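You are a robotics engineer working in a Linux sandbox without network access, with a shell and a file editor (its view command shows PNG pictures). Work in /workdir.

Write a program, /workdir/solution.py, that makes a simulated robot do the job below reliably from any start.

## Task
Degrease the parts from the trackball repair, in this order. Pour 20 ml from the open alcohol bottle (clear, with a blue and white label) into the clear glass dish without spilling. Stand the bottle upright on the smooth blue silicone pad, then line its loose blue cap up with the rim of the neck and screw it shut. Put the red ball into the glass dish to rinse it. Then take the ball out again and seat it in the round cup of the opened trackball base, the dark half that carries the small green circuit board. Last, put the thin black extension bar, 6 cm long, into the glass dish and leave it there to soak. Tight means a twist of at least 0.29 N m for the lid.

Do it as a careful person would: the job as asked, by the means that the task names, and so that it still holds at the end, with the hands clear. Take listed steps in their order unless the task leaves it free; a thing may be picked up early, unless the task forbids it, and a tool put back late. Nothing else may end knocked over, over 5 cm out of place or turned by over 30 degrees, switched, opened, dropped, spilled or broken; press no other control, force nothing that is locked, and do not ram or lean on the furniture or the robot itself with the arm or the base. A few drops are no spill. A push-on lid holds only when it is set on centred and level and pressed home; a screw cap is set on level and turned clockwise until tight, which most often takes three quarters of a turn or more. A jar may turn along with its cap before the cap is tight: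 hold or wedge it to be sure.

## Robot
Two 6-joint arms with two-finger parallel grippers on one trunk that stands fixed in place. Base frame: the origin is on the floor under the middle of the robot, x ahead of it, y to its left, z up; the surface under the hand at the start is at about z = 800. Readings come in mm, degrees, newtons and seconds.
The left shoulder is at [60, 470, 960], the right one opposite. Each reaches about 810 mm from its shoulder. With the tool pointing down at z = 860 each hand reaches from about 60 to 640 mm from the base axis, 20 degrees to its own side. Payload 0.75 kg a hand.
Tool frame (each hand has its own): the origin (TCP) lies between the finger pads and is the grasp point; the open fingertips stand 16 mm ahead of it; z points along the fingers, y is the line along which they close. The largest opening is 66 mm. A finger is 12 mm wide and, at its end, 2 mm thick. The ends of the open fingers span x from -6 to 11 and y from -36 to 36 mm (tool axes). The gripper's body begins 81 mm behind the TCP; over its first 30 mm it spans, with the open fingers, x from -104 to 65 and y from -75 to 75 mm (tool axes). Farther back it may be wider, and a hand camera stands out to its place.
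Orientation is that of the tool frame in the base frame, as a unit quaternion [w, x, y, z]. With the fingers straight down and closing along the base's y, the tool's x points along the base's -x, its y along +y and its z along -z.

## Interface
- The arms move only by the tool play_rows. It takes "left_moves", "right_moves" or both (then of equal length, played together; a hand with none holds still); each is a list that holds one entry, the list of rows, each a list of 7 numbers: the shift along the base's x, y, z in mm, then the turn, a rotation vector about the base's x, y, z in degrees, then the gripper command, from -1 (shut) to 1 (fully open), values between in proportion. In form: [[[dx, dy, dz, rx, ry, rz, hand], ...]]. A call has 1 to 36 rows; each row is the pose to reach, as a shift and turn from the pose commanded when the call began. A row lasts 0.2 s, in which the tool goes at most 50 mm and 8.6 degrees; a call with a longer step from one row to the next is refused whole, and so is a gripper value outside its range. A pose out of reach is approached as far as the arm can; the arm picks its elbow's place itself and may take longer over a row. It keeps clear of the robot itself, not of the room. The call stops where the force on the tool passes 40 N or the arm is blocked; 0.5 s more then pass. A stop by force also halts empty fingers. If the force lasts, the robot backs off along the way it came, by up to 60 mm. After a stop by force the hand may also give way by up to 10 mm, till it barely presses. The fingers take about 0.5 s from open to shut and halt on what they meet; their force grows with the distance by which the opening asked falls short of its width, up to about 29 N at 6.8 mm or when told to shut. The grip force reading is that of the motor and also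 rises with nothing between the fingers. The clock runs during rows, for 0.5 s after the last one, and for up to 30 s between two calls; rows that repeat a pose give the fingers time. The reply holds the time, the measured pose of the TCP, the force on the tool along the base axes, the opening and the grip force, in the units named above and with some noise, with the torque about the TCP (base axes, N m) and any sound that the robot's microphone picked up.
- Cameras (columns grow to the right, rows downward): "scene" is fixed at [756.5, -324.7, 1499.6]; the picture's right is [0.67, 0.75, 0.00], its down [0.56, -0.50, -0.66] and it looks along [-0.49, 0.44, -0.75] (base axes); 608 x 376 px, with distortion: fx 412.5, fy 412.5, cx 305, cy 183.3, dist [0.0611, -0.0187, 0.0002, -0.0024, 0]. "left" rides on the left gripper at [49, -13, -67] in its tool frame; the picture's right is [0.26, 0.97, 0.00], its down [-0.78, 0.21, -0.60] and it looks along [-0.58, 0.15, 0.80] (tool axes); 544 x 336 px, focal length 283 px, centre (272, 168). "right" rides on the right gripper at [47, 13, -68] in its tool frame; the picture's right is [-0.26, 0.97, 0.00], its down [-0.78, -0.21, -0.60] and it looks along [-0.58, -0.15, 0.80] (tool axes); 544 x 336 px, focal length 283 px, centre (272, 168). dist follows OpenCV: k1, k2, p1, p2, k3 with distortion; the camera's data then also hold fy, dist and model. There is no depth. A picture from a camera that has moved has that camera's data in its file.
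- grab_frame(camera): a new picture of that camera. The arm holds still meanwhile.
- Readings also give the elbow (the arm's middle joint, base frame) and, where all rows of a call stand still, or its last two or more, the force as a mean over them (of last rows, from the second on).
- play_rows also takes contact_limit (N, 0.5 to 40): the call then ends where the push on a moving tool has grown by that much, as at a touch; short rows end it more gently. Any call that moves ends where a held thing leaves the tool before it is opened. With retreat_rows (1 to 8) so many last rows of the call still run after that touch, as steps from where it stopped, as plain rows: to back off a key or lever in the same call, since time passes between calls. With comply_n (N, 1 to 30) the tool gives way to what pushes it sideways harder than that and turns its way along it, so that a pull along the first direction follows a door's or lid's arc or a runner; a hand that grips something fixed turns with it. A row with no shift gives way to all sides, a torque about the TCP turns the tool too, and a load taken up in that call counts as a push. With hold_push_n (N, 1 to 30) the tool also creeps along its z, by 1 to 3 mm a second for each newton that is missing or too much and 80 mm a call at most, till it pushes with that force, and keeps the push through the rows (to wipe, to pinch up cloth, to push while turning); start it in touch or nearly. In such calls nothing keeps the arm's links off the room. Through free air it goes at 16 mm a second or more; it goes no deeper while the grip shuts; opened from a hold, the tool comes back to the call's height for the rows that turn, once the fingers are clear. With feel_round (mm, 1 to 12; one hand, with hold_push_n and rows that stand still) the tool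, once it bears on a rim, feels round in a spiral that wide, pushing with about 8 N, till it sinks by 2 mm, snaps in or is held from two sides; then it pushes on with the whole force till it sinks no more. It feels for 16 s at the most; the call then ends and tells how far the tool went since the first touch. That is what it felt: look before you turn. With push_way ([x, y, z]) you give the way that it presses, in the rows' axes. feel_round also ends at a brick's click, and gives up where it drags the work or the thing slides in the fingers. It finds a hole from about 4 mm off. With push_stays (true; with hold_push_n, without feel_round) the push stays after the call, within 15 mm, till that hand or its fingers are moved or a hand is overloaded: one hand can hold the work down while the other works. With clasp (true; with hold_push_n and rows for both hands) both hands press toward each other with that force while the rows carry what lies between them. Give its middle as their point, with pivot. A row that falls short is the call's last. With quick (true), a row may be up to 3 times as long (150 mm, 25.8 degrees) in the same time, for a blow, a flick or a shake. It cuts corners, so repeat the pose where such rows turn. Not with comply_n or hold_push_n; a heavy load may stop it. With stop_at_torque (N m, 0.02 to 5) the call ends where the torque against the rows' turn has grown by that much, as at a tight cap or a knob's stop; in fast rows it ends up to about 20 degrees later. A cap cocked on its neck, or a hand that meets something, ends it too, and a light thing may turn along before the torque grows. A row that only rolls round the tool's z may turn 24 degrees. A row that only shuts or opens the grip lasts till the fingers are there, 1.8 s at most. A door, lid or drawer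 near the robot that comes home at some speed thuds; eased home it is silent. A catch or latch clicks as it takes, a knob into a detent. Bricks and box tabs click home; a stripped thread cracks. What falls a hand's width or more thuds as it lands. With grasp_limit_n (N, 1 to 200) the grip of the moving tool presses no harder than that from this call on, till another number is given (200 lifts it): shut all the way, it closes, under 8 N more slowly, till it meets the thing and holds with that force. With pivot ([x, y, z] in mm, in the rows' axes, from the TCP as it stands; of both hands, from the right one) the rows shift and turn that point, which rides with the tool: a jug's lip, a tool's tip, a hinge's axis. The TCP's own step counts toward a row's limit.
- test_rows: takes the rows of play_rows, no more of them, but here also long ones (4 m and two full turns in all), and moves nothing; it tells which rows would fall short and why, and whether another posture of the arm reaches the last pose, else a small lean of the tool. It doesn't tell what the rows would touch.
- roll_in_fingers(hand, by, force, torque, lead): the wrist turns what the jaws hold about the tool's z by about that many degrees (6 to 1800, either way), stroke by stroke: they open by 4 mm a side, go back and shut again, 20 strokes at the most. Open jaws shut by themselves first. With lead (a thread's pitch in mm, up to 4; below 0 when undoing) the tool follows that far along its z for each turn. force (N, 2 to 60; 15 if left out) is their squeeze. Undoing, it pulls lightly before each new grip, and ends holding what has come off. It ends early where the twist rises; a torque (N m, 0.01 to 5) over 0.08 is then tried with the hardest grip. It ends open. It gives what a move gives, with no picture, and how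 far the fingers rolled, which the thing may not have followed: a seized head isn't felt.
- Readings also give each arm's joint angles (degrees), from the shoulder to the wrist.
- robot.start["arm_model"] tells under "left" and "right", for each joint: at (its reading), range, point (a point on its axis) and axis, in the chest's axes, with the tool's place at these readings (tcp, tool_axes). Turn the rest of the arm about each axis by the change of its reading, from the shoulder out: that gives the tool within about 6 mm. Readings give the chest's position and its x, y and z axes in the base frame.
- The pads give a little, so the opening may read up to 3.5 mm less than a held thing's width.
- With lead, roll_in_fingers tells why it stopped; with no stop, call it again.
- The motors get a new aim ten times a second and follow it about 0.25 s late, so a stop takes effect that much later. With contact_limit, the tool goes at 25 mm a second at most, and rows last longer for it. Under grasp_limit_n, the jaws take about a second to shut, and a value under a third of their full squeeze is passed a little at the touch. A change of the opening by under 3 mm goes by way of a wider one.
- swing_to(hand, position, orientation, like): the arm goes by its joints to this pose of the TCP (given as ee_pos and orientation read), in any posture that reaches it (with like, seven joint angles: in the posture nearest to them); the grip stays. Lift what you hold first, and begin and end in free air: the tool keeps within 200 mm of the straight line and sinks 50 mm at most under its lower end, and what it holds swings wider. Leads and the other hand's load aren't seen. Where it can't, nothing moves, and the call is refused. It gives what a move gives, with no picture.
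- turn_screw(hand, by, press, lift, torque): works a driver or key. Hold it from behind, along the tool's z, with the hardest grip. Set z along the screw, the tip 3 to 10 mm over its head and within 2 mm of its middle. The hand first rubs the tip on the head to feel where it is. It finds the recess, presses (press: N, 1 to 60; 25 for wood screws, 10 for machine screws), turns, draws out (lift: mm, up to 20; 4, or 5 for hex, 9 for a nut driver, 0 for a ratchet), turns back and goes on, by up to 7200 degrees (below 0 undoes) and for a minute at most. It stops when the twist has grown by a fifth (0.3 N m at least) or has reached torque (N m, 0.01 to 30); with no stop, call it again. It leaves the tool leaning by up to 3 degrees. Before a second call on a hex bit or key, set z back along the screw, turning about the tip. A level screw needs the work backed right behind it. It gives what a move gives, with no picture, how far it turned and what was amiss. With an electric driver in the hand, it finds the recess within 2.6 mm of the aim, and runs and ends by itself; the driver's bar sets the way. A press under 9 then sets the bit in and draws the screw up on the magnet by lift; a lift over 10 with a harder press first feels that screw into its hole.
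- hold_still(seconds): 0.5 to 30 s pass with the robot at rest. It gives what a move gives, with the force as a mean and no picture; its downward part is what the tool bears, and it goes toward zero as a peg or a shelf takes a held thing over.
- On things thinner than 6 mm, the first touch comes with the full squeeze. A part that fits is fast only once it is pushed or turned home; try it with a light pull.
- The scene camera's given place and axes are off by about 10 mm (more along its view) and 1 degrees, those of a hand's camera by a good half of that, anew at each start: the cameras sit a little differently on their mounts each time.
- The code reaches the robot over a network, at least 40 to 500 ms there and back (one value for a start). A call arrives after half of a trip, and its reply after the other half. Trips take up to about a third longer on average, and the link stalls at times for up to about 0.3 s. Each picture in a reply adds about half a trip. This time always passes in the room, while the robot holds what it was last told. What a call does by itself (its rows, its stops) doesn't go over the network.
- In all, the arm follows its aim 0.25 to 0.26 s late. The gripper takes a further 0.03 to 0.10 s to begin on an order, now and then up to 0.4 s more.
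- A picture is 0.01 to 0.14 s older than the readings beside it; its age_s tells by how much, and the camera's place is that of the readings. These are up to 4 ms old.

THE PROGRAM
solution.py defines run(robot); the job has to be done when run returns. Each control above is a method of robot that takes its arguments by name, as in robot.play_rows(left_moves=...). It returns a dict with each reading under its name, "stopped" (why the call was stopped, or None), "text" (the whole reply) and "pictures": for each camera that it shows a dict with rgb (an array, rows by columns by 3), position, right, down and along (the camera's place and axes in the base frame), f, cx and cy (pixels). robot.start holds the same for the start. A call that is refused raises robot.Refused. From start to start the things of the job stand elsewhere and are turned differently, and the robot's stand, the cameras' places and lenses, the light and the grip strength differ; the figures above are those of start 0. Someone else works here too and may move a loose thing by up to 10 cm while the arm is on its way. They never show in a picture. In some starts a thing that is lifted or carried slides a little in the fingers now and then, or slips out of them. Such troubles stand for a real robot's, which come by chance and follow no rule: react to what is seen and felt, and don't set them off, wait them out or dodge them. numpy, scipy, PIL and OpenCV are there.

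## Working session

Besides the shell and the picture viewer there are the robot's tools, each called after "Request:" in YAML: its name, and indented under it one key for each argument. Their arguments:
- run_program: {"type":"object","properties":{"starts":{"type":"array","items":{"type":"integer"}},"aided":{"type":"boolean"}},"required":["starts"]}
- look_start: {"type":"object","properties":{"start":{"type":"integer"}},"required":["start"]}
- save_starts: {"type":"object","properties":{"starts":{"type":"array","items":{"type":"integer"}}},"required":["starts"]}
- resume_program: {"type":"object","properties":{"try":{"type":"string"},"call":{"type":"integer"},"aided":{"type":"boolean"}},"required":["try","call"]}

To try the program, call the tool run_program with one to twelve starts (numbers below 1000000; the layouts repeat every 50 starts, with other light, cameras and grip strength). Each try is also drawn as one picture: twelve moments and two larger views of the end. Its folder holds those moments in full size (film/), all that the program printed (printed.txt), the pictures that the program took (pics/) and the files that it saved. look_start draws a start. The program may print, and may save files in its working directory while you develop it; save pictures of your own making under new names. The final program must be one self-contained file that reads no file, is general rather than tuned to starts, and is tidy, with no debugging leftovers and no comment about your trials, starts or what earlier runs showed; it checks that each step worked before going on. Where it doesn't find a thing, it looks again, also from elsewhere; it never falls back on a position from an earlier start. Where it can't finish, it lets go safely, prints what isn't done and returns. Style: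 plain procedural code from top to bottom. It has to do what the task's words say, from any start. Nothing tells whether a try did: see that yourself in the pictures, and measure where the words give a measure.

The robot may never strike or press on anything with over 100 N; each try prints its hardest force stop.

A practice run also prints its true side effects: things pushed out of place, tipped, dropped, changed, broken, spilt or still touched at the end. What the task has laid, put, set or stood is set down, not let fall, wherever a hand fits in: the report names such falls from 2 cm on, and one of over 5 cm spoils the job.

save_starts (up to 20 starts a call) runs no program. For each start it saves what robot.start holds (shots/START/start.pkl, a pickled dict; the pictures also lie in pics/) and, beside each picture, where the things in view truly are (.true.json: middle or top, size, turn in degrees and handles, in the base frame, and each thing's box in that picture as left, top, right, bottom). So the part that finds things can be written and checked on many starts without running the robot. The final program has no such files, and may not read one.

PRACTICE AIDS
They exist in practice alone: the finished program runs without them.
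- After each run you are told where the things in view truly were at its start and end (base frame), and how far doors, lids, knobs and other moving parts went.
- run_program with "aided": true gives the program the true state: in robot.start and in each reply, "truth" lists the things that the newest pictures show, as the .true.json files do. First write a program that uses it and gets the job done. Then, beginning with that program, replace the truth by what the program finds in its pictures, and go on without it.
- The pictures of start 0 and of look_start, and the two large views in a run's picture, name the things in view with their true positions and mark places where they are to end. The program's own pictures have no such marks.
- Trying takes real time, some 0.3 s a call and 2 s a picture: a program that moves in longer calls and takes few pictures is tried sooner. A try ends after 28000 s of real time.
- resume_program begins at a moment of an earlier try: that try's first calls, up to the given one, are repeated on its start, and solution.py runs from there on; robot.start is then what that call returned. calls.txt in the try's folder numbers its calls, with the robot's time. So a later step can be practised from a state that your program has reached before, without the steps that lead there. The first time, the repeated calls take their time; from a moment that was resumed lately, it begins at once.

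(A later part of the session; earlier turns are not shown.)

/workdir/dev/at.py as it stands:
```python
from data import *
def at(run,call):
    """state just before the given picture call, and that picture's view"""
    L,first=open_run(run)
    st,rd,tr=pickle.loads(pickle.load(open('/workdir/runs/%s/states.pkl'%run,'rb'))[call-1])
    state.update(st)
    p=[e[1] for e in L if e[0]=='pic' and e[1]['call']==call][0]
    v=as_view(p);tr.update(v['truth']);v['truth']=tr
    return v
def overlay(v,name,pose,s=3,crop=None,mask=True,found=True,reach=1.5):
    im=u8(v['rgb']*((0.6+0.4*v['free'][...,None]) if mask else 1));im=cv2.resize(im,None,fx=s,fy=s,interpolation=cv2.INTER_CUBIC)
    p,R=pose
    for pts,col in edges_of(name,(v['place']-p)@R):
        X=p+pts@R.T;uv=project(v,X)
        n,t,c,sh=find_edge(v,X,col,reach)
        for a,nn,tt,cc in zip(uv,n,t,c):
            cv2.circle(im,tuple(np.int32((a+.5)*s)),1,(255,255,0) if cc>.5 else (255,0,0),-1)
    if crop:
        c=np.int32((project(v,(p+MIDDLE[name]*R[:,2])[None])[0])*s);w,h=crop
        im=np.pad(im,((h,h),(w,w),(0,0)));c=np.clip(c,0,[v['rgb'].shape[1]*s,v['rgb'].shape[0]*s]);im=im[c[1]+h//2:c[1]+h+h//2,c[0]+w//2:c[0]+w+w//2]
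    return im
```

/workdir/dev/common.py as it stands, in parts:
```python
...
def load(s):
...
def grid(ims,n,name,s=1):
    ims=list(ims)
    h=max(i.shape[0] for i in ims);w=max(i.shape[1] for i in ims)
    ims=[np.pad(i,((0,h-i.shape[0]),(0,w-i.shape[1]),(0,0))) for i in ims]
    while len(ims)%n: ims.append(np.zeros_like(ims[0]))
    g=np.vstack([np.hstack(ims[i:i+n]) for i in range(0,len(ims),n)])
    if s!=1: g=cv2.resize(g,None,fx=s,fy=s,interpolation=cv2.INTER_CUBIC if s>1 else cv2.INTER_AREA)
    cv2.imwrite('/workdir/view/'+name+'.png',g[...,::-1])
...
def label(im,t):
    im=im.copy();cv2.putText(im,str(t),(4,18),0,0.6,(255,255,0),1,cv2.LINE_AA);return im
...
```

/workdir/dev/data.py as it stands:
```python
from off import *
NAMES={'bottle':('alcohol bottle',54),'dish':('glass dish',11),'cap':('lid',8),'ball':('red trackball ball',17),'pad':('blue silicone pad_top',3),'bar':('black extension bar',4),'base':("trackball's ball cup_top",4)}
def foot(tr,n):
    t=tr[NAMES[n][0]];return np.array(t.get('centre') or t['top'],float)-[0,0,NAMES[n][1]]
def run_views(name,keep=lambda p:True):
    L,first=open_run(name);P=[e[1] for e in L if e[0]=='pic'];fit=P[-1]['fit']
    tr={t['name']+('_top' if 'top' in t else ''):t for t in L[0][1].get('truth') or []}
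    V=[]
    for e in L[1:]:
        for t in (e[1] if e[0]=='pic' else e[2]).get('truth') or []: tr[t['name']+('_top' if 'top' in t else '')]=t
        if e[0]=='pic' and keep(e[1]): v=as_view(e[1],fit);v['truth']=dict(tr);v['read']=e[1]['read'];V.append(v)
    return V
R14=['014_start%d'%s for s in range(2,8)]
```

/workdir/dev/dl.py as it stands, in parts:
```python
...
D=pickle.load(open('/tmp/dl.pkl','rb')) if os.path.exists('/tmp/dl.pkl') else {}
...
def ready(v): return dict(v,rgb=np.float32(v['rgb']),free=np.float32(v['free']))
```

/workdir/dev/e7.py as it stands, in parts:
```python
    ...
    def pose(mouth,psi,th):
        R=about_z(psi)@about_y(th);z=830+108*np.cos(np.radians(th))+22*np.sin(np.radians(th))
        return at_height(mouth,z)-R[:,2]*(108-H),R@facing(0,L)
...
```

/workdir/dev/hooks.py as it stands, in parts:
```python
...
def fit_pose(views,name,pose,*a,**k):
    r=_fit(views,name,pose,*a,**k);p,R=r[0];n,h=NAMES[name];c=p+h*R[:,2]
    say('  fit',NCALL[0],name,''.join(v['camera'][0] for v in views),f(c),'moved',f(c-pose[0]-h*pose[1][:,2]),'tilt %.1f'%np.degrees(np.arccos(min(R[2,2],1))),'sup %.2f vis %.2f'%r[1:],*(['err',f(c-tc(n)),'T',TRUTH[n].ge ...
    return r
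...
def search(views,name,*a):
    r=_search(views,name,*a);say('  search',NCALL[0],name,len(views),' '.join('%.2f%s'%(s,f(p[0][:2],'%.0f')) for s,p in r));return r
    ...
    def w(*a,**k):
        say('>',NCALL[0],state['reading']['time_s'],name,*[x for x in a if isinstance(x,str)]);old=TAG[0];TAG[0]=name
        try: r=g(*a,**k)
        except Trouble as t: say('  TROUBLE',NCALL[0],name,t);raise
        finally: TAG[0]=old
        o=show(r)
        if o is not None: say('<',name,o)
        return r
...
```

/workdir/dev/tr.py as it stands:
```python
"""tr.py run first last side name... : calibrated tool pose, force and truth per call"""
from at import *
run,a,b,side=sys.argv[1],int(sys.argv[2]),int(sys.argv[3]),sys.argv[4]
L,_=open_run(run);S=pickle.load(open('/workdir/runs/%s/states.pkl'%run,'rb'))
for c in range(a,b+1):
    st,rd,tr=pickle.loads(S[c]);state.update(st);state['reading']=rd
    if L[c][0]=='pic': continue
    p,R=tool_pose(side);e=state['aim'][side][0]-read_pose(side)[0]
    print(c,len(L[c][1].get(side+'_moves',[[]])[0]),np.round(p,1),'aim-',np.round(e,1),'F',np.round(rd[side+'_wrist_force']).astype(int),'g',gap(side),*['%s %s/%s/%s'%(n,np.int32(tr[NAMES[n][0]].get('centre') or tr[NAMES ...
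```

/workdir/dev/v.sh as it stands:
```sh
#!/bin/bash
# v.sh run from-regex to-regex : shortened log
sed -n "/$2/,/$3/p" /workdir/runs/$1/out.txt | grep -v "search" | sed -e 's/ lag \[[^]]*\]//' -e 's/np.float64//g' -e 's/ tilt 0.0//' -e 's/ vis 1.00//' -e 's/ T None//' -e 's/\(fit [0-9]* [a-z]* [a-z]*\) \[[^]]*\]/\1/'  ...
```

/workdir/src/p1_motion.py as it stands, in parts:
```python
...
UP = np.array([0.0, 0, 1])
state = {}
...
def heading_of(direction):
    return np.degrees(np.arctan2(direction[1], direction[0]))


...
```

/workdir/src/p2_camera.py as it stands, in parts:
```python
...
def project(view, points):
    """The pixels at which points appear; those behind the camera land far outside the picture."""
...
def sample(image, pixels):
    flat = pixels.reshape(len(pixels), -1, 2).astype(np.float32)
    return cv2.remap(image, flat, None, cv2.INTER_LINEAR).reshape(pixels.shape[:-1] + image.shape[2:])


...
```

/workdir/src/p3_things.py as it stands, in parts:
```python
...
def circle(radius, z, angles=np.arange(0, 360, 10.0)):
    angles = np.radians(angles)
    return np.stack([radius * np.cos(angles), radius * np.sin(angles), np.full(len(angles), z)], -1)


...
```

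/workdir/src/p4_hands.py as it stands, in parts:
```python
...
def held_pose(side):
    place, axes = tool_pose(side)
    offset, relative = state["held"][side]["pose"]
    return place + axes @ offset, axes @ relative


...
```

View /workdir/view/a.png

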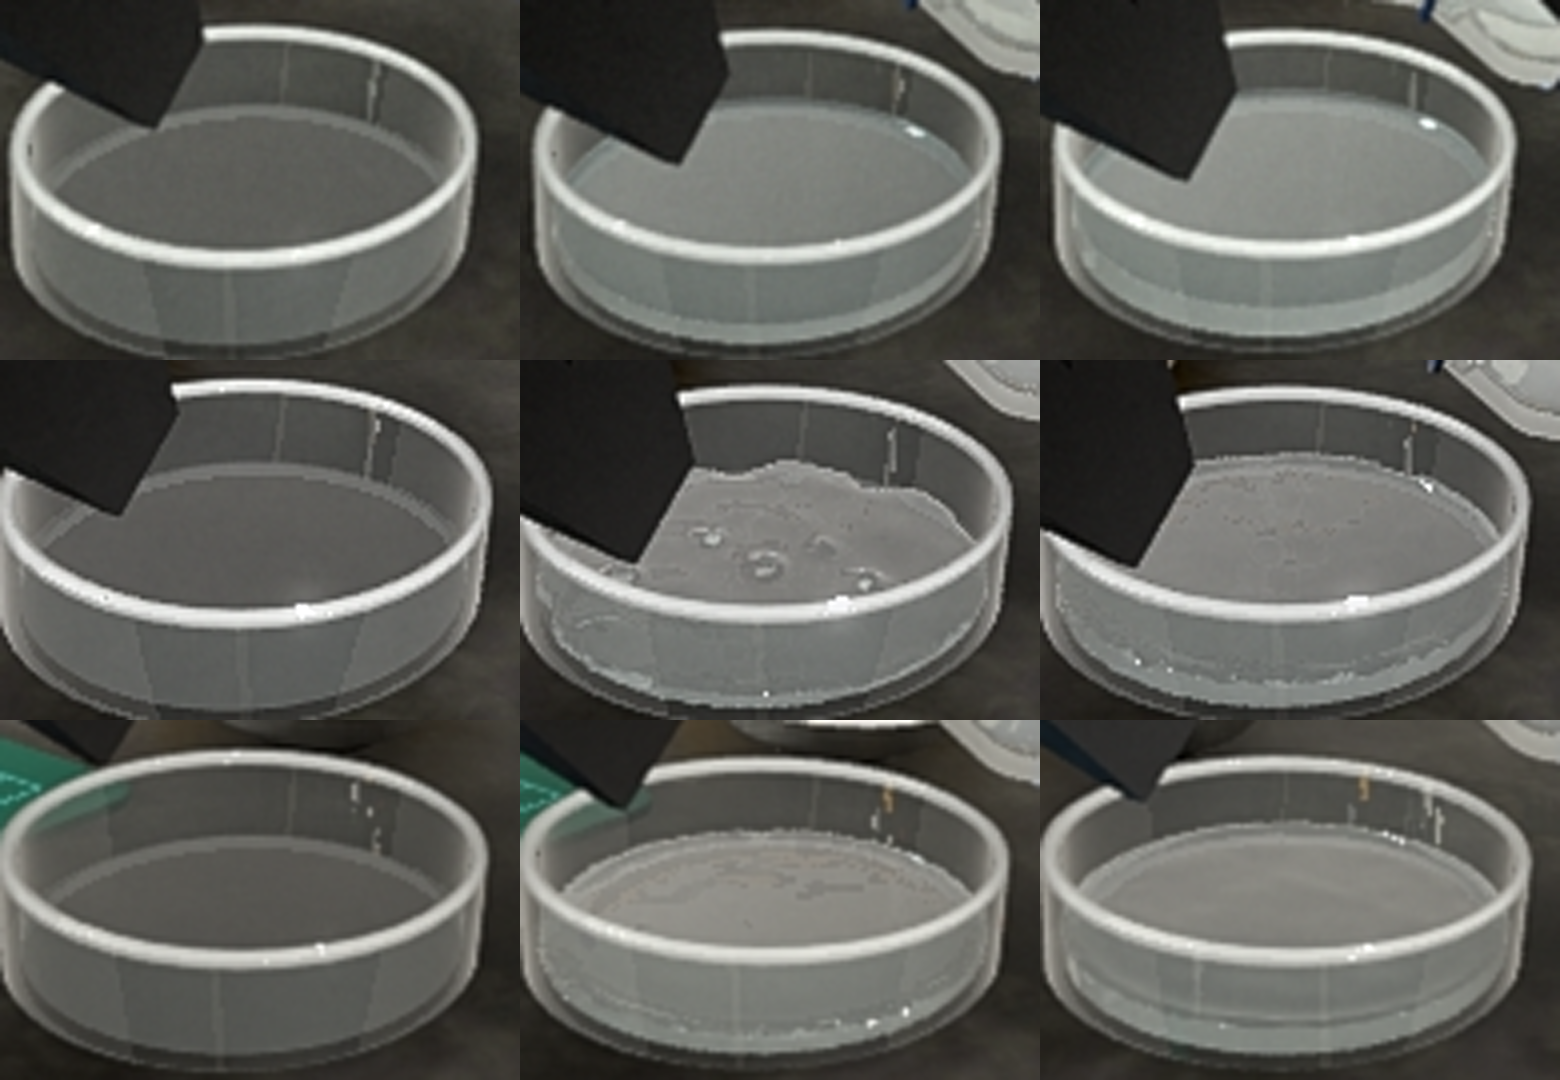

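```bash
cd /workdir/dev && cat > t.py <<'E'
from dl import *
H=np.arange(0,13,0.1)
def level(v,dish):
    ang=heading_of(dish-v['place'])+np.arange(-50,51,2.)
    px=project(v,dish+np.array([circle(39.5,h,ang) for h in H]))
    ok=sample(v['free'],px).min(0)>.99
    g=np.log(sample(v['rgb'],px).mean(2)+10)[:,ok]
    e=-gaussian_filter1d(g,5,axis=0,order=1)
    k=e.argmax(0);return np.median(H[k]),np.median(abs(H[k]-np.median(H[k]))),ok.sum(),np.median(e.max(0))
X=[]
for r,pours in D.items():
    for p in pours:
        if p['after'] is None: continue
        o=[]
        for v in p['views']:
            v=ready(v);pose,sup,_=fit_pose([v],'dish',v['dish'],[3,3,3,0,0,0],reaches=(4,2,1.5));o.append([*level(v,pose[0]),v['tilt'],v['t']])
        o=np.array(o)
        if p['before']<1: z0=o[0,0]
        print(r[-8:],'%4.1f>%4.1f'%(p['before'],p['after']),'z0 %.1f'%z0,'h',' '.join('%.1f'%x for x in o[1:,0]),'| tilt',' '.join('%.1f'%x for x in o[2:,4]),'mad %.1f n %d e %.3f'%tuple(o[-1,1:4]),'dt %.0f'%(o[-1,5]-o[2,5]))
        X.append([p['after'],o[-1,0],z0,o[-1,1]])
X=np.array(X);X=X[X[:,0]>14]
for nm,h in (('abs',X[:,1]),('diff',X[:,1]-X[:,2])):
    c=np.polyfit(X[:,0],h,1);print(nm,c,'sd ml',np.std(h-np.polyval(c,X[:,0]))/c[0],((h-np.polyval(c,X[:,0]))/c[0]).round(1))
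E
python3 t.py
```

```text
9_start5  0.0>23.0 z0 3.6 h 3.6 3.4 5.4 8.4 8.6 8.7 8.5 | tilt 80.7 82.4 83.5 83.5 83.5 83.5 mad 0.3 n 37 e 0.021 dt 26
9_start8  0.0>22.4 z0 3.6 h 3.4 3.5 5.6 8.3 8.5 8.2 8.5 | tilt 80.7 82.5 83.2 83.2 83.3 83.4 mad 0.2 n 30 e 0.020 dt 28
9_start9  0.0>20.2 z0 3.3 h 3.5 3.7 5.4 7.4 7.6 8.1 7.8 | tilt 80.7 82.3 82.8 83.3 83.3 83.3 mad 0.1 n 26 e 0.019 dt 28
_start10  0.0>24.7 z0 3.6 h 3.7 3.6 5.2 8.4 8.8 9.3 8.7 | tilt 80.5 82.7 83.4 83.4 83.4 83.4 mad 0.4 n 23 e 0.025 dt 23
_start11  0.0>22.7 z0 3.6 h 3.6 3.6 4.6 7.7 8.3 8.2 8.2 | tilt 80.9 82.4 83.2 83.2 83.2 83.1 mad 0.3 n 29 e 0.017 dt 24
_start12  0.0>23.8 z0 3.4 h 3.6 3.4 4.6 8.0 8.3 8.8 8.5 | tilt 80.8 82.4 83.2 83.2 83.2 83.3 mad 0.3 n 40 e 0.022 dt 23
_start18  0.0>21.1 z0 3.2 h 3.3 3.3 6.1 8.4 | tilt 80.8 82.2 84.9 mad 0.2 n 48 e 0.025 dt 13
0_start3  0.0>21.1 z0 3.9 h 3.9 3.9 6.6 7.6 8.4 8.2 8.1 | tilt 80.7 82.3 82.9 83.1 83.2 83.3 mad 0.3 n 32 e 0.025 dt 28
1_start0  0.0>13.6 z0 3.7 h 3.7 3.9 3.8 7.0 6.9 6.8 7.0 | tilt 79.7 80.8 82.1 82.2 82.3 82.3 mad 0.1 n 29 e 0.019 dt 27
1_start0 13.6>25.2 z0 3.7 h 7.1 6.9 6.8 8.9 9.0 9.2 9.0 | tilt 81.0 82.9 84.0 84.0 84.0 84.1 mad 0.2 n 29 e 0.018 dt 27
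1_start1  0.0>14.7 z0 3.6 h 3.5 3.6 3.3 6.0 6.3 6.3 6.3 | tilt 79.4 81.1 82.0 82.1 82.2 82.2 mad 0.3 n 30 e 0.037 dt 24
1_start1 14.7>24.4 z0 3.6 h 6.7 6.8 6.7 8.3 8.5 8.5 8.5 | tilt 81.2 82.6 83.3 83.2 83.8 83.8 mad 0.2 n 29 e 0.020 dt 25
_start13  0.0>20.8 z0 3.5 h 3.4 3.4 3.5 5.5 7.0 7.9 8.4 | tilt 79.7 81.2 81.7 82.5 82.7 82.7 mad 0.1 n 34 e 0.039 dt 24
_start14  0.0>13.0 z0 3.7 h 3.4 3.5 3.6 5.7 6.1 6.0 6.0 | tilt 79.3 81.3 81.9 81.8 81.9 81.9 mad 0.2 n 42 e 0.038 dt 23
_start14 13.0>20.5 z0 3.7 h 6.9 6.8 7.8 8.2 8.1 8.1 7.9 | tilt 81.2 83.0 83.4 83.3 83.5 83.5 mad 0.5 n 36 e 0.018 dt 25
_start15  0.0>15.8 z0 3.4 h 3.5 3.5 3.5 6.4 6.5 6.9 7.1 | tilt 79.1 80.6 81.8 81.9 81.9 82.0 mad 0.2 n 46 e 0.033 dt 22
_start15 15.8>16.3 z0 3.4 h 6.9 7.1 7.2 7.0 7.2 6.9 7.1 | tilt 80.4 82.2 82.9 82.9 83.0 83.0 mad 0.3 n 49 e 0.019 dt 22
_start15 16.3>20.8 z0 3.4 h 7.0 7.3 7.1 8.0 8.3 8.6 8.7 | tilt 81.1 83.3 83.6 83.6 83.6 83.5 mad 0.2 n 51 e 0.030 dt 23
_start16  0.0>19.1 z0 3.8 h 3.6 3.6 4.9 6.9 7.4 8.0 8.0 | tilt 79.4 80.7 82.0 82.0 82.1 82.1 mad 0.2 n 30 e 0.029 dt 27
_start17  0.0>14.4 z0 3.4 h 3.4 3.6 3.3 5.8 6.4 6.6 6.6 | tilt 79.6 80.9 81.7 81.9 81.8 81.8 mad 0.2 n 26 e 0.019 dt 28
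_start17 14.4>19.7 z0 3.4 h 6.8 6.5 6.7 7.5 8.0 7.8 7.8 | tilt 80.5 82.2 83.6 83.7 83.6 83.7 mad 0.2 n 26 e 0.031 dt 28
_start19  0.0>15.8 z0 3.6 h 3.6 3.6 3.7 6.0 6.7 6.8 6.8 | tilt 79.5 81.2 81.8 81.9 81.9 81.9 mad 0.3 n 26 e 0.059 dt 24
_start19 15.8>21.6 z0 3.6 h 7.4 7.2 7.3 7.7 8.1 8.1 8.2 | tilt 80.8 82.1 83.0 83.0 83.0 83.1 mad 0.4 n 27 e 0.028 dt 24
1_start2  0.0>16.6 z0 3.5 h 3.5 3.5 3.5 6.4 7.6 7.4 7.7 | tilt 79.3 80.8 82.0 82.0 82.1 82.1 mad 0.2 n 36 e 0.024 dt 23
1_start2 16.6>17.5 z0 3.5 h 7.2 7.4 7.1 7.1 7.2 7.0 7.0 | tilt 80.7 81.7 82.8 82.8 82.8 82.8 mad 0.5 n 39 e 0.014 dt 24
1_start2 17.5>20.5 z0 3.5 h 7.5 7.4 6.9 8.4 8.1 8.2 8.4 | tilt 80.7 83.1 83.3 83.6 83.5 83.5 mad 0.2 n 38 e 0.024 dt 24
1_start4  0.3>11.6 z0 3.5 h 3.4 3.5 3.7 5.3 4.6 4.6 4.5 | tilt 79.4 81.2 81.8 81.8 82.0 81.9 mad 1.0 n 33 e 0.043 dt 26
1_start4 11.6>20.8 z0 3.5 h 6.5 6.4 6.2 7.9 7.8 7.7 7.9 | tilt 81.5 83.4 84.1 84.1 84.2 84.2 mad 0.4 n 36 e 0.040 dt 26
1_start6  0.0>12.7 z0 3.5 h 3.1 3.3 3.4 5.4 5.1 6.2 6.2 | tilt 79.5 81.0 81.8 81.8 81.9 81.9 mad 0.5 n 30 e 0.030 dt 24
1_start6 12.7>22.7 z0 3.5 h 6.5 6.8 6.6 7.4 8.4 | tilt 81.4 82.8 83.4 84.4 mad 0.2 n 27 e 0.029 dt 17
1_start7  0.0>18.0 z0 3.3 h 3.3 3.2 3.4 7.1 7.3 7.3 7.2 | tilt 79.2 81.1 81.8 82.0 81.8 82.0 mad 0.1 n 30 e 0.029 dt 26
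1_start7 18.0>17.5 z0 3.3 h 7.4 7.2 7.5 7.1 7.2 7.3 6.9 | tilt 79.6 81.8 82.3 82.2 82.2 82.2 mad 0.5 n 30 e 0.015 dt 26
1_start7 17.5>17.7 z0 3.3 h 7.6 7.3 7.2 7.6 7.5 7.2 7.3 | tilt 80.2 81.9 83.1 83.1 83.2 83.2 mad 0.2 n 33 e 0.016 dt 26
1_start7 17.7>23.3 z0 3.3 h 7.5 7.6 7.4 8.4 8.6 8.7 8.7 | tilt 81.0 82.8 83.5 83.5 83.5 83.5 mad 0.3 n 33 e 0.016 dt 26
abs [0.22 3.42] sd ml 1.198481898019792 [-0.1  0.4 -0.5 -0.9 -1.2 -0.9  1.6  0.  -0.1 -1.7 -1.5  1.7 -0.6  0.6  0.2  3.   1.5 -0.3  0.1 -0.6 -0.1  2.4 -1.3  1.9 -0.8 -0.3 -1.  -1.8 -0.3  0.5]
diff [0.21 0.18] sd ml 1.5067676454975758 [-0.4  0.1  0.4 -1.1 -1.6 -0.3  3.2 -1.8 -0.7 -2.6 -1.8  1.8 -1.5  0.8  0.5  3.7  0.1 -0.2  0.5 -1.4 -0.5  2.4 -1.6  2.1 -0.6 -0.2 -0.2 -1.1  0.5  1.7]
```

```bash
cd /workdir/dev && cat > t.py <<'E'
from dl import *
H=np.arange(-2,26,0.1)
def walls(v):
    v=ready(v);dish=fit_pose([v],'dish',v['dish'],[3,3,3,0,0,0],reaches=(4,2,1.5))[0][0];out=[]
    for off_,R in ((0,39.5),(180,39.5)):
        ang=heading_of(dish-v['place'])+off_+np.arange(-60,61,2.)
        px=project(v,dish+np.array([circle(R,h,ang) for h in H]))
        out.append((sample(v['rgb'],px),sample(v['free'],px)))
    return out,dish-v['dish'][0]
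W={(r,i,k):walls(v) for r,P in D.items() for i,p in enumerate(P) if p['after'] is not None for k,v in enumerate(p['views'])}
pickle.dump(W,open('/tmp/W.pkl','wb'))
ims=[]
for side in (0,1):
  for r,i in (('021_start0',1),('021_start2',0),('021_start2',1),('021_start15',2),('021_start7',0)):
    row=[]
    for k in (0,3,4,5,7):
        g=W[r,i,k][0][side][0][::-1][130:];g=u8((g-40)*2)
        g[[30,60,90][1],::4]=[255,0,0];row.append(cv2.resize(g,(61,150)))
    ims.append(label(np.hstack(row),'%s %.1f>%.1f'%(r[-7:],D[r][i]['before'],D[r][i]['after'])))
grid(ims,5,'a')
E
python3 t.py
```

```text
(no output)
```

View /workdir/view/a.png

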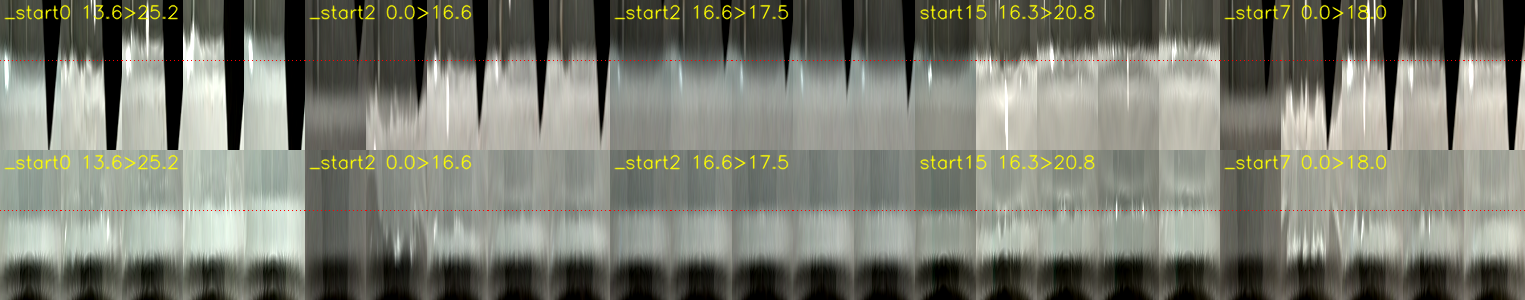

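```bash
cd /workdir/dev && cat > t.py <<'E'
from dl import *
H=np.arange(-2,26,0.1);W=pickle.load(open('/tmp/W.pkl','rb'))
def est(w):
    (far,ff),(near,nf)=w[0];ok=ff[60:].min(0)>.99;ok[:5]=ok[-5:]=False
    g=far.mean(2)[:,ok];lg=np.log(g+10)
    e=-gaussian_filter1d(lg,4,axis=0,order=1);m=(H>5.2)&(H<11.5)
    a=np.median(H[m][e[m].argmax(0)])
    p=np.median(e,1);k=np.flatnonzero(m)[p[m].argmax()];wt=np.maximum(p[k-12:k+13]-.5*p[k],0);b=(wt*H[k-12:k+13]).sum()/wt.sum()
    q=np.median(g,1);dark=np.median(q[k+20:k+35]);br=q[k-12];j=k-12+np.argmax(q[k-12:]<dark+.4*(br-dark));c=H[j]
    r=np.median(-gaussian_filter1d(g,6,axis=0,order=2),1);mm=(H>19)&(H<25);rim=H[mm][r[mm].argmax()]
    return a,b,c,rim,w[1][2]
rows={'last':[],'pre':[]}
for r,P in D.items():
    for i,p in enumerate(P):
        if p['after'] is None: continue
        n=len(p['views'])
        if p['after']>15 and n==8: rows['last'].append([p['after'],*np.mean([est(W[r,i,k]) for k in (6,7)],0)])
        if p['before']>11: rows['pre'].append([p['before'],*np.mean([est(W[r,i,k]) for k in (0,1,2)],0)])
for nm,X in rows.items():
    X=np.array(X)
    for j,n in ((1,'a'),(2,'b'),(3,'c')):
        for ref in (0,1):
            res=(X[:,j]-ref*(X[:,4]-X[:,4].mean()))/.205-X[:,0]
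            print(nm,n,ref,'floor %.2f sd %.2f'%(res.mean()*.205,res.std()),(res-res.mean()).round(1) if n=='b' else '')
E
python3 t.py; python3 slip.py 021 | cut -c1-130 | head -40
```

```text
last a 0 floor 3.80 sd 1.08 
last a 1 floor 3.80 sd 1.33 
last b 0 floor 3.77 sd 1.27 [ 0.6 -0.3  0.7  1.5 -1.5  0.1  0.8  0.6 -1.5  0.9 -0.3 -0.3 -2.7  3.2  1.3  0.  -0.9  0.3  1.5 -1.8  1.5 -1.2 -0.7 -1.5 -0.7  0.4]
last b 1 floor 3.77 sd 1.46 [ 0.2 -1.7  2.7  0.4 -1.6 -0.   0.4 -0.2 -0.9  0.3 -0.7 -0.7 -3.8  2.5 -0.3  1.8 -1.8 -0.1  2.  -0.8  1.8 -1.6  0.1  0.3  0.6  1.3]
last c 0 floor 3.96 sd 1.12 
last c 1 floor 3.96 sd 1.47 
pre a 0 floor 3.96 sd 0.89 
pre a 1 floor 3.96 sd 0.90 
pre b 0 floor 3.86 sd 1.04 [ 1.6 -0.3  1.  -0.  -1.8 -1.3  1.3  0.  -0.1  1.3  0.6 -1.4 -0.8 -0. ]
pre b 1 floor 3.86 sd 0.96 [-0.2  0.3  0.4 -0.5 -3.   0.   0.   0.3  0.1  1.4  0.9 -0.5  0.2  0.5]
pre c 0 floor 4.13 sd 0.83 
pre c 1 floor 4.13 sd 0.83 
021_start0 76 tip_out right bottle [ 2.7  0.6 -1.9] dtilt 0.7 tilt 56 z 879.0 gap 41.7
021_start1 73 tip_out right bottle [ 1.5  1.7 -3.6] dtilt 0.6 tilt 64 z 873.0 gap 41.6
021_start1 103 stand_bottle right bottle [-0.8 -1.3  4.2] dtilt 0.8 tilt 1 z 885.0 gap 41.6
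021_start13 313 carry left ball [ 2.9 -0.7 -0.6] dtilt 0.0 tilt 11 z 861.0 gap 32.1
021_start14 76 tip_out right bottle [ 6.5 -0.1 -1.4] dtilt 0.8 tilt 56 z 878.0 gap 41.8
021_start14 107 stand_bottle right bottle [-6.6  0.5  1.4] dtilt -0.1 tilt 15 z 888.0 gap 41.8
021_start15 165 stand_bottle right bottle [-0.2  0.1  0. ] dtilt 3.8 tilt 2 z 879.0 gap 41.6
021_start19 70 tip_out right bottle [ 3.4 -1.2 -0.1] dtilt -0.3 tilt 65 z 870.0 gap 40.7
021_start19 319 carry right ball [-3.   1.6 -0.6] dtilt 0.0 tilt 11 z 868.0 gap 32.2
021_start19 322 carry right ball [ 3.4 -0.6  0.8] dtilt 0.0 tilt 2 z 853.0 gap 32.2
021_start19 348 carry right ball [-2.4  1.6  0. ] dtilt 0.0 tilt 11 z 870.0 gap 32.2
021_start19 376 carry right ball [-2.7  1.2 -0.7] dtilt 0.0 tilt 11 z 865.0 gap 32.2
021_start19 379 carry right ball [ 3.  -0.7  0.2] dtilt 0.0 tilt 1 z 853.0 gap 32.2
021_start19 408 carry right ball [ 2.8 -0.5  0.5] dtilt 0.0 tilt 0 z 854.0 gap 32.2
021_start2 79 tip_out right bottle [ 6.   0.  -0.3] dtilt 0.2 tilt 53 z 880.0 gap 42.0
021_start2 110 stand_bottle right bottle [-6.5 -0.5  0.7] dtilt -0.9 tilt 0 z 882.0 gap 42.0
021_start2 148 tip_out right bottle [ 6.6  1.2 -0.9] dtilt -0.5 tilt 53 z 881.0 gap 41.8
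021_start2 179 stand_bottle right bottle [-5.4 -1.2  0.2] dtilt 0.3 tilt 18 z 885.0 gap 42.0
021_start2 216 tip_out right bottle [2.4 5.2 1. ] dtilt -0.7 tilt 45 z 890.0 gap 42.0
021_start2 217 tip_out right bottle [ 3.1 -2.2  0.9] dtilt 0.3 tilt 63 z 875.0 gap 42.0
021_start2 247 stand_bottle right bottle [-5.7 -1.1  0.2] dtilt -0.2 tilt 18 z 885.0 gap 42.0
021_start2 292 take_cap left cap [-2.8  3.2  0.1] dtilt 0.0 tilt 1 z 971.0 gap 26.4
021_start2 489 carry right ball [-2.3  3.  -0.6] dtilt 0.0 tilt 1 z 867.0 gap 32.2
021_start2 492 carry right ball [ 1.8 -3.   0.7] dtilt 0.0 tilt 1 z 853.0 gap 32.2
021_start2 536 carry right ball [-2.1  2.4 -0.9] dtilt 0.0 tilt 2 z 867.0 gap 32.2
021_start2 539 carry right ball [ 1.7 -3.3  1.4] dtilt 0.0 tilt 3 z 852.0 gap 32.2
021_start2 584 carry right ball [-1.5  3.3 -1.3] dtilt 0.0 tilt 4 z 868.0 gap 32.2
021_start2 587 carry right ball [ 2.  -2.9  1.3] dtilt 0.0 tilt 4 z 853.0 gap 32.2
021_start2 632 carry right ball [-2.1  2.7 -1.1] dtilt 0.0 tilt 5 z 868.0 gap 32.2
021_start2 635 carry right ball [ 2.5 -2.4  1.8] dtilt 0.0 tilt 5 z 852.0 gap 32.2
021_start4 77 take_bottle right bottle [15.9  0.7 10.4] dtilt 0.0 tilt 1 z 856.0 gap 42.0
021_start4 79 tip_out right bottle [ 2.3 -0.2 -1.1] dtilt -3.0 tilt 58 z 859.0 gap 42.0
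021_start4 86 stand_bottle right bottle [-2.1  0.2  0.7] dtilt 6.5 tilt 7 z 855.0 gap 41.6
021_start4 91 stand_bottle right bottle [-3.2  0.7 -2.4] dtilt -5.9 tilt 2 z 854.0 gap 41.4
021_start4 157 stand_bottle right bottle [-3.  -0.1 -0.3] dtilt -0.8 tilt 0 z 882.0 gap 42.0
021_start6 76 tip_out right bottle [ 4.1 -1.1 -2.3] dtilt -1.1 tilt 53 z 879.0 gap 42.0
021_start6 107 stand_bottle right bottle [-4.2  0.7  1.9] dtilt -0.4 tilt 0 z 883.0 gap 42.0
021_start6 145 tip_out right bottle [ 2.8 -0.2 -1.5] dtilt 0.1 tilt 53 z 882.0 gap 41.7
021_start6 301 carry right ball [-3.4  2.   0.3] dtilt 0.0 tilt 1 z 864.0 gap 32.2
021_start6 368 carry right bar [-1.8  2.8  0.6] dtilt 0.0 tilt 93 z 844.0 gap 7.0
```

```bash
cd /workdir/dev && ./v.sh 021_start4 "take_bottle" "measure_fill" 190 | head -22; python3 tr.py 021_start4 74 93 right bottle dish; cat > t.py <<'E'
from at import *
ims=[]
for c in (74,78,82):
    v=at('021_start4',c);ims.append(overlay(v,'bottle',held_pose('right') if c>75 else state['things']['bottle'],s=1,mask=False))
grid(ims,3,'a')
E
python3 t.py
```

```text
> 66 187.6 take_bottle
  fit 69 bottle r moved [0.2 0.4 -1.4] sup 0.64 err [-2.2 -0.6 0.1] T 0
> grasp right bottle lean 57 swing 30
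  fit 72 bottle r moved [1.5 0.8 -1.6] sup 0.67 vis 0.69 err [-0.7 0.2 -1.5] T 0
  fit 74 bottle r moved [-0.0 0.2 0.0] sup 0.55 vis 0.76 err [-0.7 0.4 -1.5] T 0
  @ 76  right [296.1 -34.2 857.5] err [2.3 2.4 -0.6] [-0.1 -0.2 -0.0] q [48 25 119 105 36 -131] F [-6.3 -7.8 4.0] M [0.15 0.10 0.02] gap 42.2
    bottle[297 -36 854]/0/4.0
  fit 78 bottle r moved [-0.2 0.0 4.6] tilt 1.3 sup 0.26 vis 0.38 err [-0.2 0.6 22.1] T 1
  fit 78 bottle r moved [-0.5 5.2 -5.6] tilt 2.3 sup 0.31 vis 0.65 err [-0.4 0.3 3.5] T 1
  fit 78 bottle r moved [-0.2 -4.3 -5.1] tilt 1.8 sup 0.25 vis 0.66 err [-0.4 0.8 3.4] T 1
  fit 78 bottle r moved [-0.3 -5.5 0.2] tilt 2.5 sup 0.14 vis 0.49 err [-0.6 5.1 17.0] T 1
  fit 78 bottle r moved [-0.2 -5.7 -3.4] tilt 0.7 sup 0.27 vis 0.38 err [-0.3 0.5 22.4] T 1
  fit 78 bottle r moved [-0.3 6.4 2.5] tilt 4.9 sup 0.39 vis 0.33 err [-0.1 2.6 29.0] T 1
  fit 78 bottle r moved [-0.4 10.8 3.3] tilt 4.1 sup 0.36 vis 0.42 err [-0.1 1.5 21.4] T 1
  aim tilt 81.84
> 78 211.7 tip_out
  fit 82 dish l moved [-0.3 0.9 -0.0] sup 0.11 vis 0.79 err [-36.6 27.0 -0.1] T 0
  TROUBLE 82 tip_out the dish is no longer where it was
  TROUBLE 82 pour the dish is no longer where it was
> 82 226.7 clear_hands
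> 85 234.2 put_back right
> 85 234.2 stand_bottle
75 6 [296.1 -34.7 857.5] aim- [2.4 3.5 4.5] F [-7 -9  5] g 65.9 bottle [296 -36 854]/0/4.0 dish [ 376 -146  811]/0/64.0
76 2 [296.1 -34.2 857.5] aim- [2.3 3.  4.5] F [-6 -8  4] g 42.2 bottle [297 -36 854]/0/4.0 dish [ 376 -146  811]/0/64.0
77 5 [296.  -34.9 878.5] aim- [ 3.6  5.  22.8] F [  1   0 -10] g 42.0 bottle [296 -37 856]/1/6.0 dish [ 376 -146  811]/0/64.0
79 36 [ 318.1 -174.5  868.9] aim- [3.8 3.3 4.9] F [-11  -9   0] g 42.0 bottle [ 300 -185  859]/58/-60.0 dish [ 412 -171  811]/0/93.0
80 1 [ 318.6 -174.4  869.2] aim- [3.3 3.2 4.6] F [-10  -9  -1] g 42.0 bottle [ 300 -185  859]/58/-60.0 dish [ 412 -171  811]/0/93.0
81 0 [ 319.7 -174.   869.5] aim- [2.2 2.8 4.3] F [-7 -6 -1] g 42.0 bottle [ 301 -185  860]/58/-60.0 dish [ 412 -171  811]/0/93.0
83 0 [ 319.9 -173.9  869.5] aim- [2.  2.7 4.3] F [-6 -6  0] g 42.0 bottle [ 301 -185  860]/58/-60.0 dish [ 412 -171  811]/0/93.0
84 0 [ 320.2 -173.7  869.5] aim- [1.7 2.5 4.3] F [-5 -4  1] g 41.8 bottle [ 301 -185  860]/58/-60.0 dish [ 412 -171  811]/0/93.0
85 0 [ 320.2 -173.7  869.5] aim- [1.7 2.5 4.3] F [-5 -4  1] g 41.8 bottle [ 302 -185  860]/58/-60.0 dish [ 412 -171  811]/0/93.0
86 31 [290.  -49.1 877.6] aim- [-2.3  1.2  1.6] F [3 1 6] g 41.6 bottle [291 -50 855]/7/-5.0 dish [ 412 -171  811]/0/93.0
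89 5 [293.6 -31.4 876.4] aim- [ -3.2  -6.6 -19.6] F [-5 -6 16] g 41.6 bottle [293 -37 855]/7/-4.0 dish [ 412 -171  811]/0/93.0
90 4 [294.5 -32.  875.8] aim- [ -6.2 -14.4 -37. ] F [-5  0 26] g 41.6 bottle [294 -37 855]/7/-4.0 dish [ 412 -171  811]/0/93.0
91 4 [293.3 -35.9 870.7] aim- [ -7.7 -17.2 -43.4] F [-4 -3 32] g 41.4 bottle [292 -41 854]/2/-3.0 dish [ 412 -171  811]/0/93.0
92 9 [292.6 -36.7 863.1] aim- [-10.8 -15.4 -42.8] F [-5 -6 30] g 40.5 bottle [291 -44 854]/1/-6.0 dish [ 412 -171  811]/0/93.0
93 2 [282.7 -51.5 818.2] aim- [-0.6 -0.2  1.5] F [1 2 3] g 65.9 bottle [292 -43 854]/0/-6.0 dish [ 412 -171  811]/0/93.0
```

View /workdir/view/a.png

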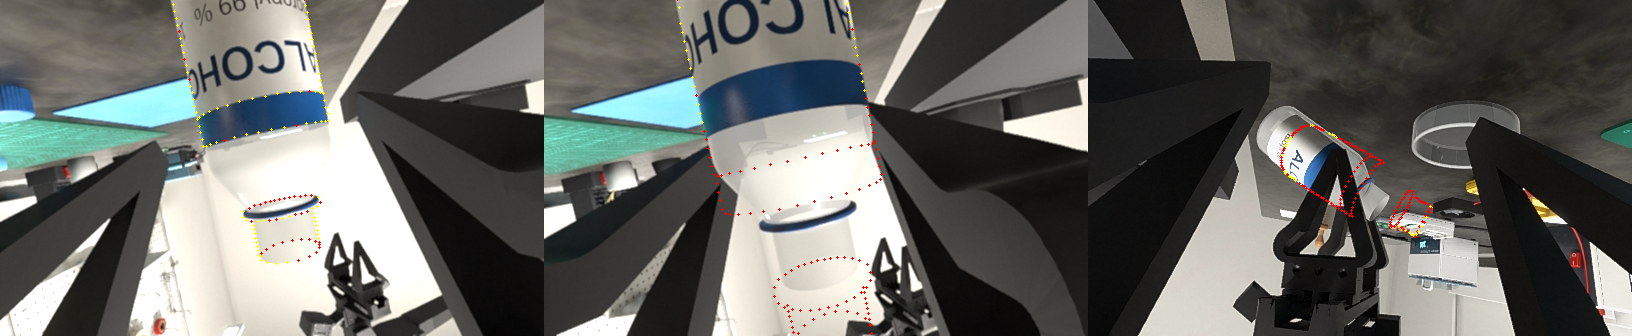

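```bash
cd /workdir/dev && for s in 7 17 2 4; do echo == $s; sed -n '/rinse_ball/,$p' ../runs/021_start$s/out.txt | grep -E "(search|fit) [0-9]+ ball" | head -5 | sed -e 's/\(fit [0-9]* [a-z]* [a-z]*\) \[[^]]*\]/\1/' -e 's/ tilt 0.0//'| cut -c1-120; done; for s in 13 16; do echo == $s; grep -E "(search|fit) [0-9]+ bar" ../runs/021_start$s/out.txt | head -9 | sed -e 's/\(fit [0-9]* [a-z]* [a-z]*\) \[[^]]*\]/\1/' -e 's/ tilt 0.0//'| cut -c1-120; done
```

```text
== 7
  search 433 ball 1 1.00[496 -238] 0.32[598 -138] 0.03[572 -142]
  fit 433 ball r moved [1.4 -0.9 -0.0] sup 0.28 vis 1.00 err [-2.6 1.1 -2.0] T 0
  search 436 ball 1 1.00[496 -240] 0.52[582 -142] 0.13[522 -238]
  fit 436 ball r moved [3.6 1.8 0.1] sup 0.17 vis 1.00 err [-0.4 1.8 -1.9] T 0
  search 439 ball 1 1.00[496 -238] 0.29[604 -140] 0.14[220 -86]
== 17
  search 297 ball 1 1.00[502 -240] 0.13[598 -142] 0.00[464 -144]
  fit 297 ball r moved [-0.9 -2.5 0.0] sup 0.22 vis 1.00 err [1.1 -2.5 -2.0] T 0
  search 300 ball 1 1.00[500 -242] 0.47[588 -146] 0.16[526 -242]
  fit 300 ball r moved [4.3 0.5 0.1] sup 0.28 vis 1.00 err [4.3 -1.5 -1.9] T 0
  search 303 ball 1 1.00[500 -242] 0.24[608 -144] 0.05[636 -142]
== 2
  search 365 ball 1 1.00[502 -232] 0.01[582 -314] 0.00[538 -150]
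  fit 365 ball r moved [1.1 -1.1 -0.0] sup 0.16 vis 1.00 err [3.1 6.9 -2.0] T 0
  search 368 ball 1 1.00[502 -234] 0.54[588 -136] 0.18[528 -232]
  fit 368 ball r moved [4.8 2.0 0.1] sup 0.17 vis 1.00 err [6.8 8.0 -1.9] T 0
  search 371 ball 1 1.00[502 -236] 0.51[592 -366] 0.34[608 -126]
== 4
  search 342 ball 1 1.00[500 -186] 0.24[596 -88] 0.01[568 -286]
  fit 342 ball r moved [-0.0 -1.5 0.0] sup 0.03 vis 1.00 err [-0.0 2.5 -2.0] T 0
  search 345 ball 1 1.00[498 -188] 0.47[586 -92] 0.18[524 -188]
  fit 345 ball r moved [4.9 0.9 0.1] sup 0.08 vis 1.00 err [2.9 2.9 -1.9] T 0
  search 348 ball 1 1.00[496 -190] 0.46[650 -336] 0.40[606 -320]
== 13
  search 47 bar 8 0.85[556 -52] 0.80[554 -364] 0.78[558 -222]
  search 336 bar 1 0.98[692 84] 0.97[652 -84] 0.97[622 -88]
  fit 336 bar r moved [-1.0 -0.1 -0.0] sup 0.35 vis 1.00 err [63.0 -38.1 -0.3] T 90
  fit 336 bar r moved [4.0 2.7 0.1] sup 0.42 vis 1.00 err [98.0 -31.3 -0.2] T 90
  fit 340 bar r moved [0.4 3.2 0.1] sup 0.20 vis 1.00 err [98.4 -28.1 -0.2] T 90
  search 352 bar 1 0.93[696 -21] 0.90[636 -99] 0.90[672 5]
  fit 352 bar r moved [0.3 -1.8 0.0] sup 0.28 vis 1.00 err [138.3 26.9 -0.3] T 90
  fit 352 bar r moved [2.2 3.4 0.0] sup 0.34 vis 1.00 err [80.3 -45.9 -0.3] T 90
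  search 355 bar 1 1.00[558 -51] 0.96[620 -93] 0.96[646 -93]
== 16
  search 47 bar 8 0.87[562 -48] 0.84[582 -216] 0.82[490 98]
  search 326 bar 1 0.98[632 -86] 0.96[690 -74] 0.95[690 78]
  fit 326 bar r moved [-2.4 -1.8 -0.0] sup 0.36 vis 1.00 err [71.6 -37.8 -0.3] T 90
  fit 330 bar r moved [1.9 -1.1 -0.0] sup 0.30 vis 1.00 err [73.5 -38.9 -0.4] T 90
  search 342 bar 1 0.89[540 -180] 0.89[596 12] 0.88[626 -94]
  search 345 bar 1 0.98[630 -86] 0.95[690 -74] 0.91[636 -6]
  fit 345 bar r moved [-1.0 -0.6 0.1] sup 0.44 vis 1.00 err [70.6 -36.4 -0.2] T 90
  fit 349 bar r moved [1.0 -1.8 -0.1] sup 0.22 vis 1.00 err [71.6 -38.3 -0.3] T 90
  search 361 bar 1 0.88[539 -178] 0.88[737 -28] 0.88[601 44]
```

```bash
cd /workdir/dev && cat > t.py <<'E'
from at import *
ims=[]
for r,c in (('021_start7',433),('021_start17',297),('021_start2',365),('021_start4',342),('021_start4',372)):
    v=at(r,c);g=foot(v['truth'],'ball')
    p=fit_pose([v],'ball',search([v],'ball',(g[:2]-40,g[:2]+40))[0][1],[8,8,1,0,0,8])[0]
    ims.append(overlay(v,'ball',p,s=3 if c!=372 else 2,crop=(300,260),mask=False))
    c=np.int32(project(v,(p[0]+17*UP)[None])[0]);print(r,np.int32(v['rgb'][c[1],c[0]+10:c[0]+32:3]).tolist())
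for r,c in (('021_start13',336),('021_start13',355),('021_start16',326),('021_start16',345),('021_start16',361)):
    v=at(r,c);g=foot(v['truth'],'bar')
    s,p=search([v],'bar',(g[:2]-14,g[:2]+14))[0];print(s)
    c=np.int32(project(v,(g+4*UP)[None])[0]);im=np.pad(u8(v['rgb']),((100,100),(100,100),(0,0)))[c[1]+57:c[1]+143,c[0]+50:c[0]+150]
    ims.append(cv2.resize(im,None,fx=3,fy=3,interpolation=cv2.INTER_CUBIC));print(np.int32(v['rgb'][c[1]-10:c[1]+11:2,c[0]]).tolist())
grid(ims,5,'a')
E
python3 t.py
```

```text
021_start7 [[145, 62, 53], [164, 88, 82], [138, 65, 47], [166, 141, 125], [178, 182, 178], [204, 207, 206], [173, 176, 168], [178, 181, 173]]
021_start17 [[159, 71, 56], [182, 99, 88], [163, 82, 61], [202, 166, 140], [207, 206, 195], [209, 210, 201], [182, 183, 173], [194, 194, 183]]
021_start2 [[153, 69, 52], [148, 58, 44], [147, 59, 47], [131, 53, 30], [193, 158, 132], [200, 188, 172], [207, 197, 183], [168, 159, 142]]
021_start4 [[201, 85, 67], [223, 109, 96], [234, 123, 99], [207, 128, 93], [255, 251, 234], [255, 255, 246], [238, 231, 219], [233, 224, 209]]
021_start4 [[255, 176, 162], [254, 102, 82], [253, 92, 72], [251, 91, 72], [251, 94, 76], [246, 93, 76], [229, 75, 56], [238, 124, 105]]
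0.8344643712043762
[[200, 215, 213], [165, 174, 174], [103, 109, 108], [82, 85, 85], [54, 55, 55], [48, 51, 51], [38, 42, 41], [28, 34, 32], [19, 30, 27], [22, 42, 37], [30, 54, 48]]
0.9989563822746277
[[72, 112, 102], [58, 86, 79], [19, 31, 28], [27, 31, 30], [39, 40, 41], [126, 130, 131], [145, 161, 158], [80, 120, 112], [98, 161, 149], [91, 169, 156], [77, 150, 136]]
0.9107183814048767
[[186, 201, 203], [223, 236, 237], [103, 107, 108], [90, 92, 91], [66, 67, 66], [59, 60, 59], [47, 45, 43], [35, 37, 36], [22, 30, 27], [17, 31, 26], [29, 48, 42]]
0.8106207251548767
[[232, 241, 243], [106, 115, 114], [87, 89, 90], [77, 77, 77], [62, 63, 65], [58, 59, 58], [34, 36, 34], [22, 28, 25], [9, 19, 15], [5, 20, 16], [18, 36, 30]]
0.3615986406803131
[[66, 67, 66], [64, 66, 64], [61, 62, 62], [64, 65, 66], [66, 66, 65], [57, 63, 60], [62, 82, 75], [94, 124, 114], [90, 133, 120], [96, 154, 138], [86, 168, 154]]
```

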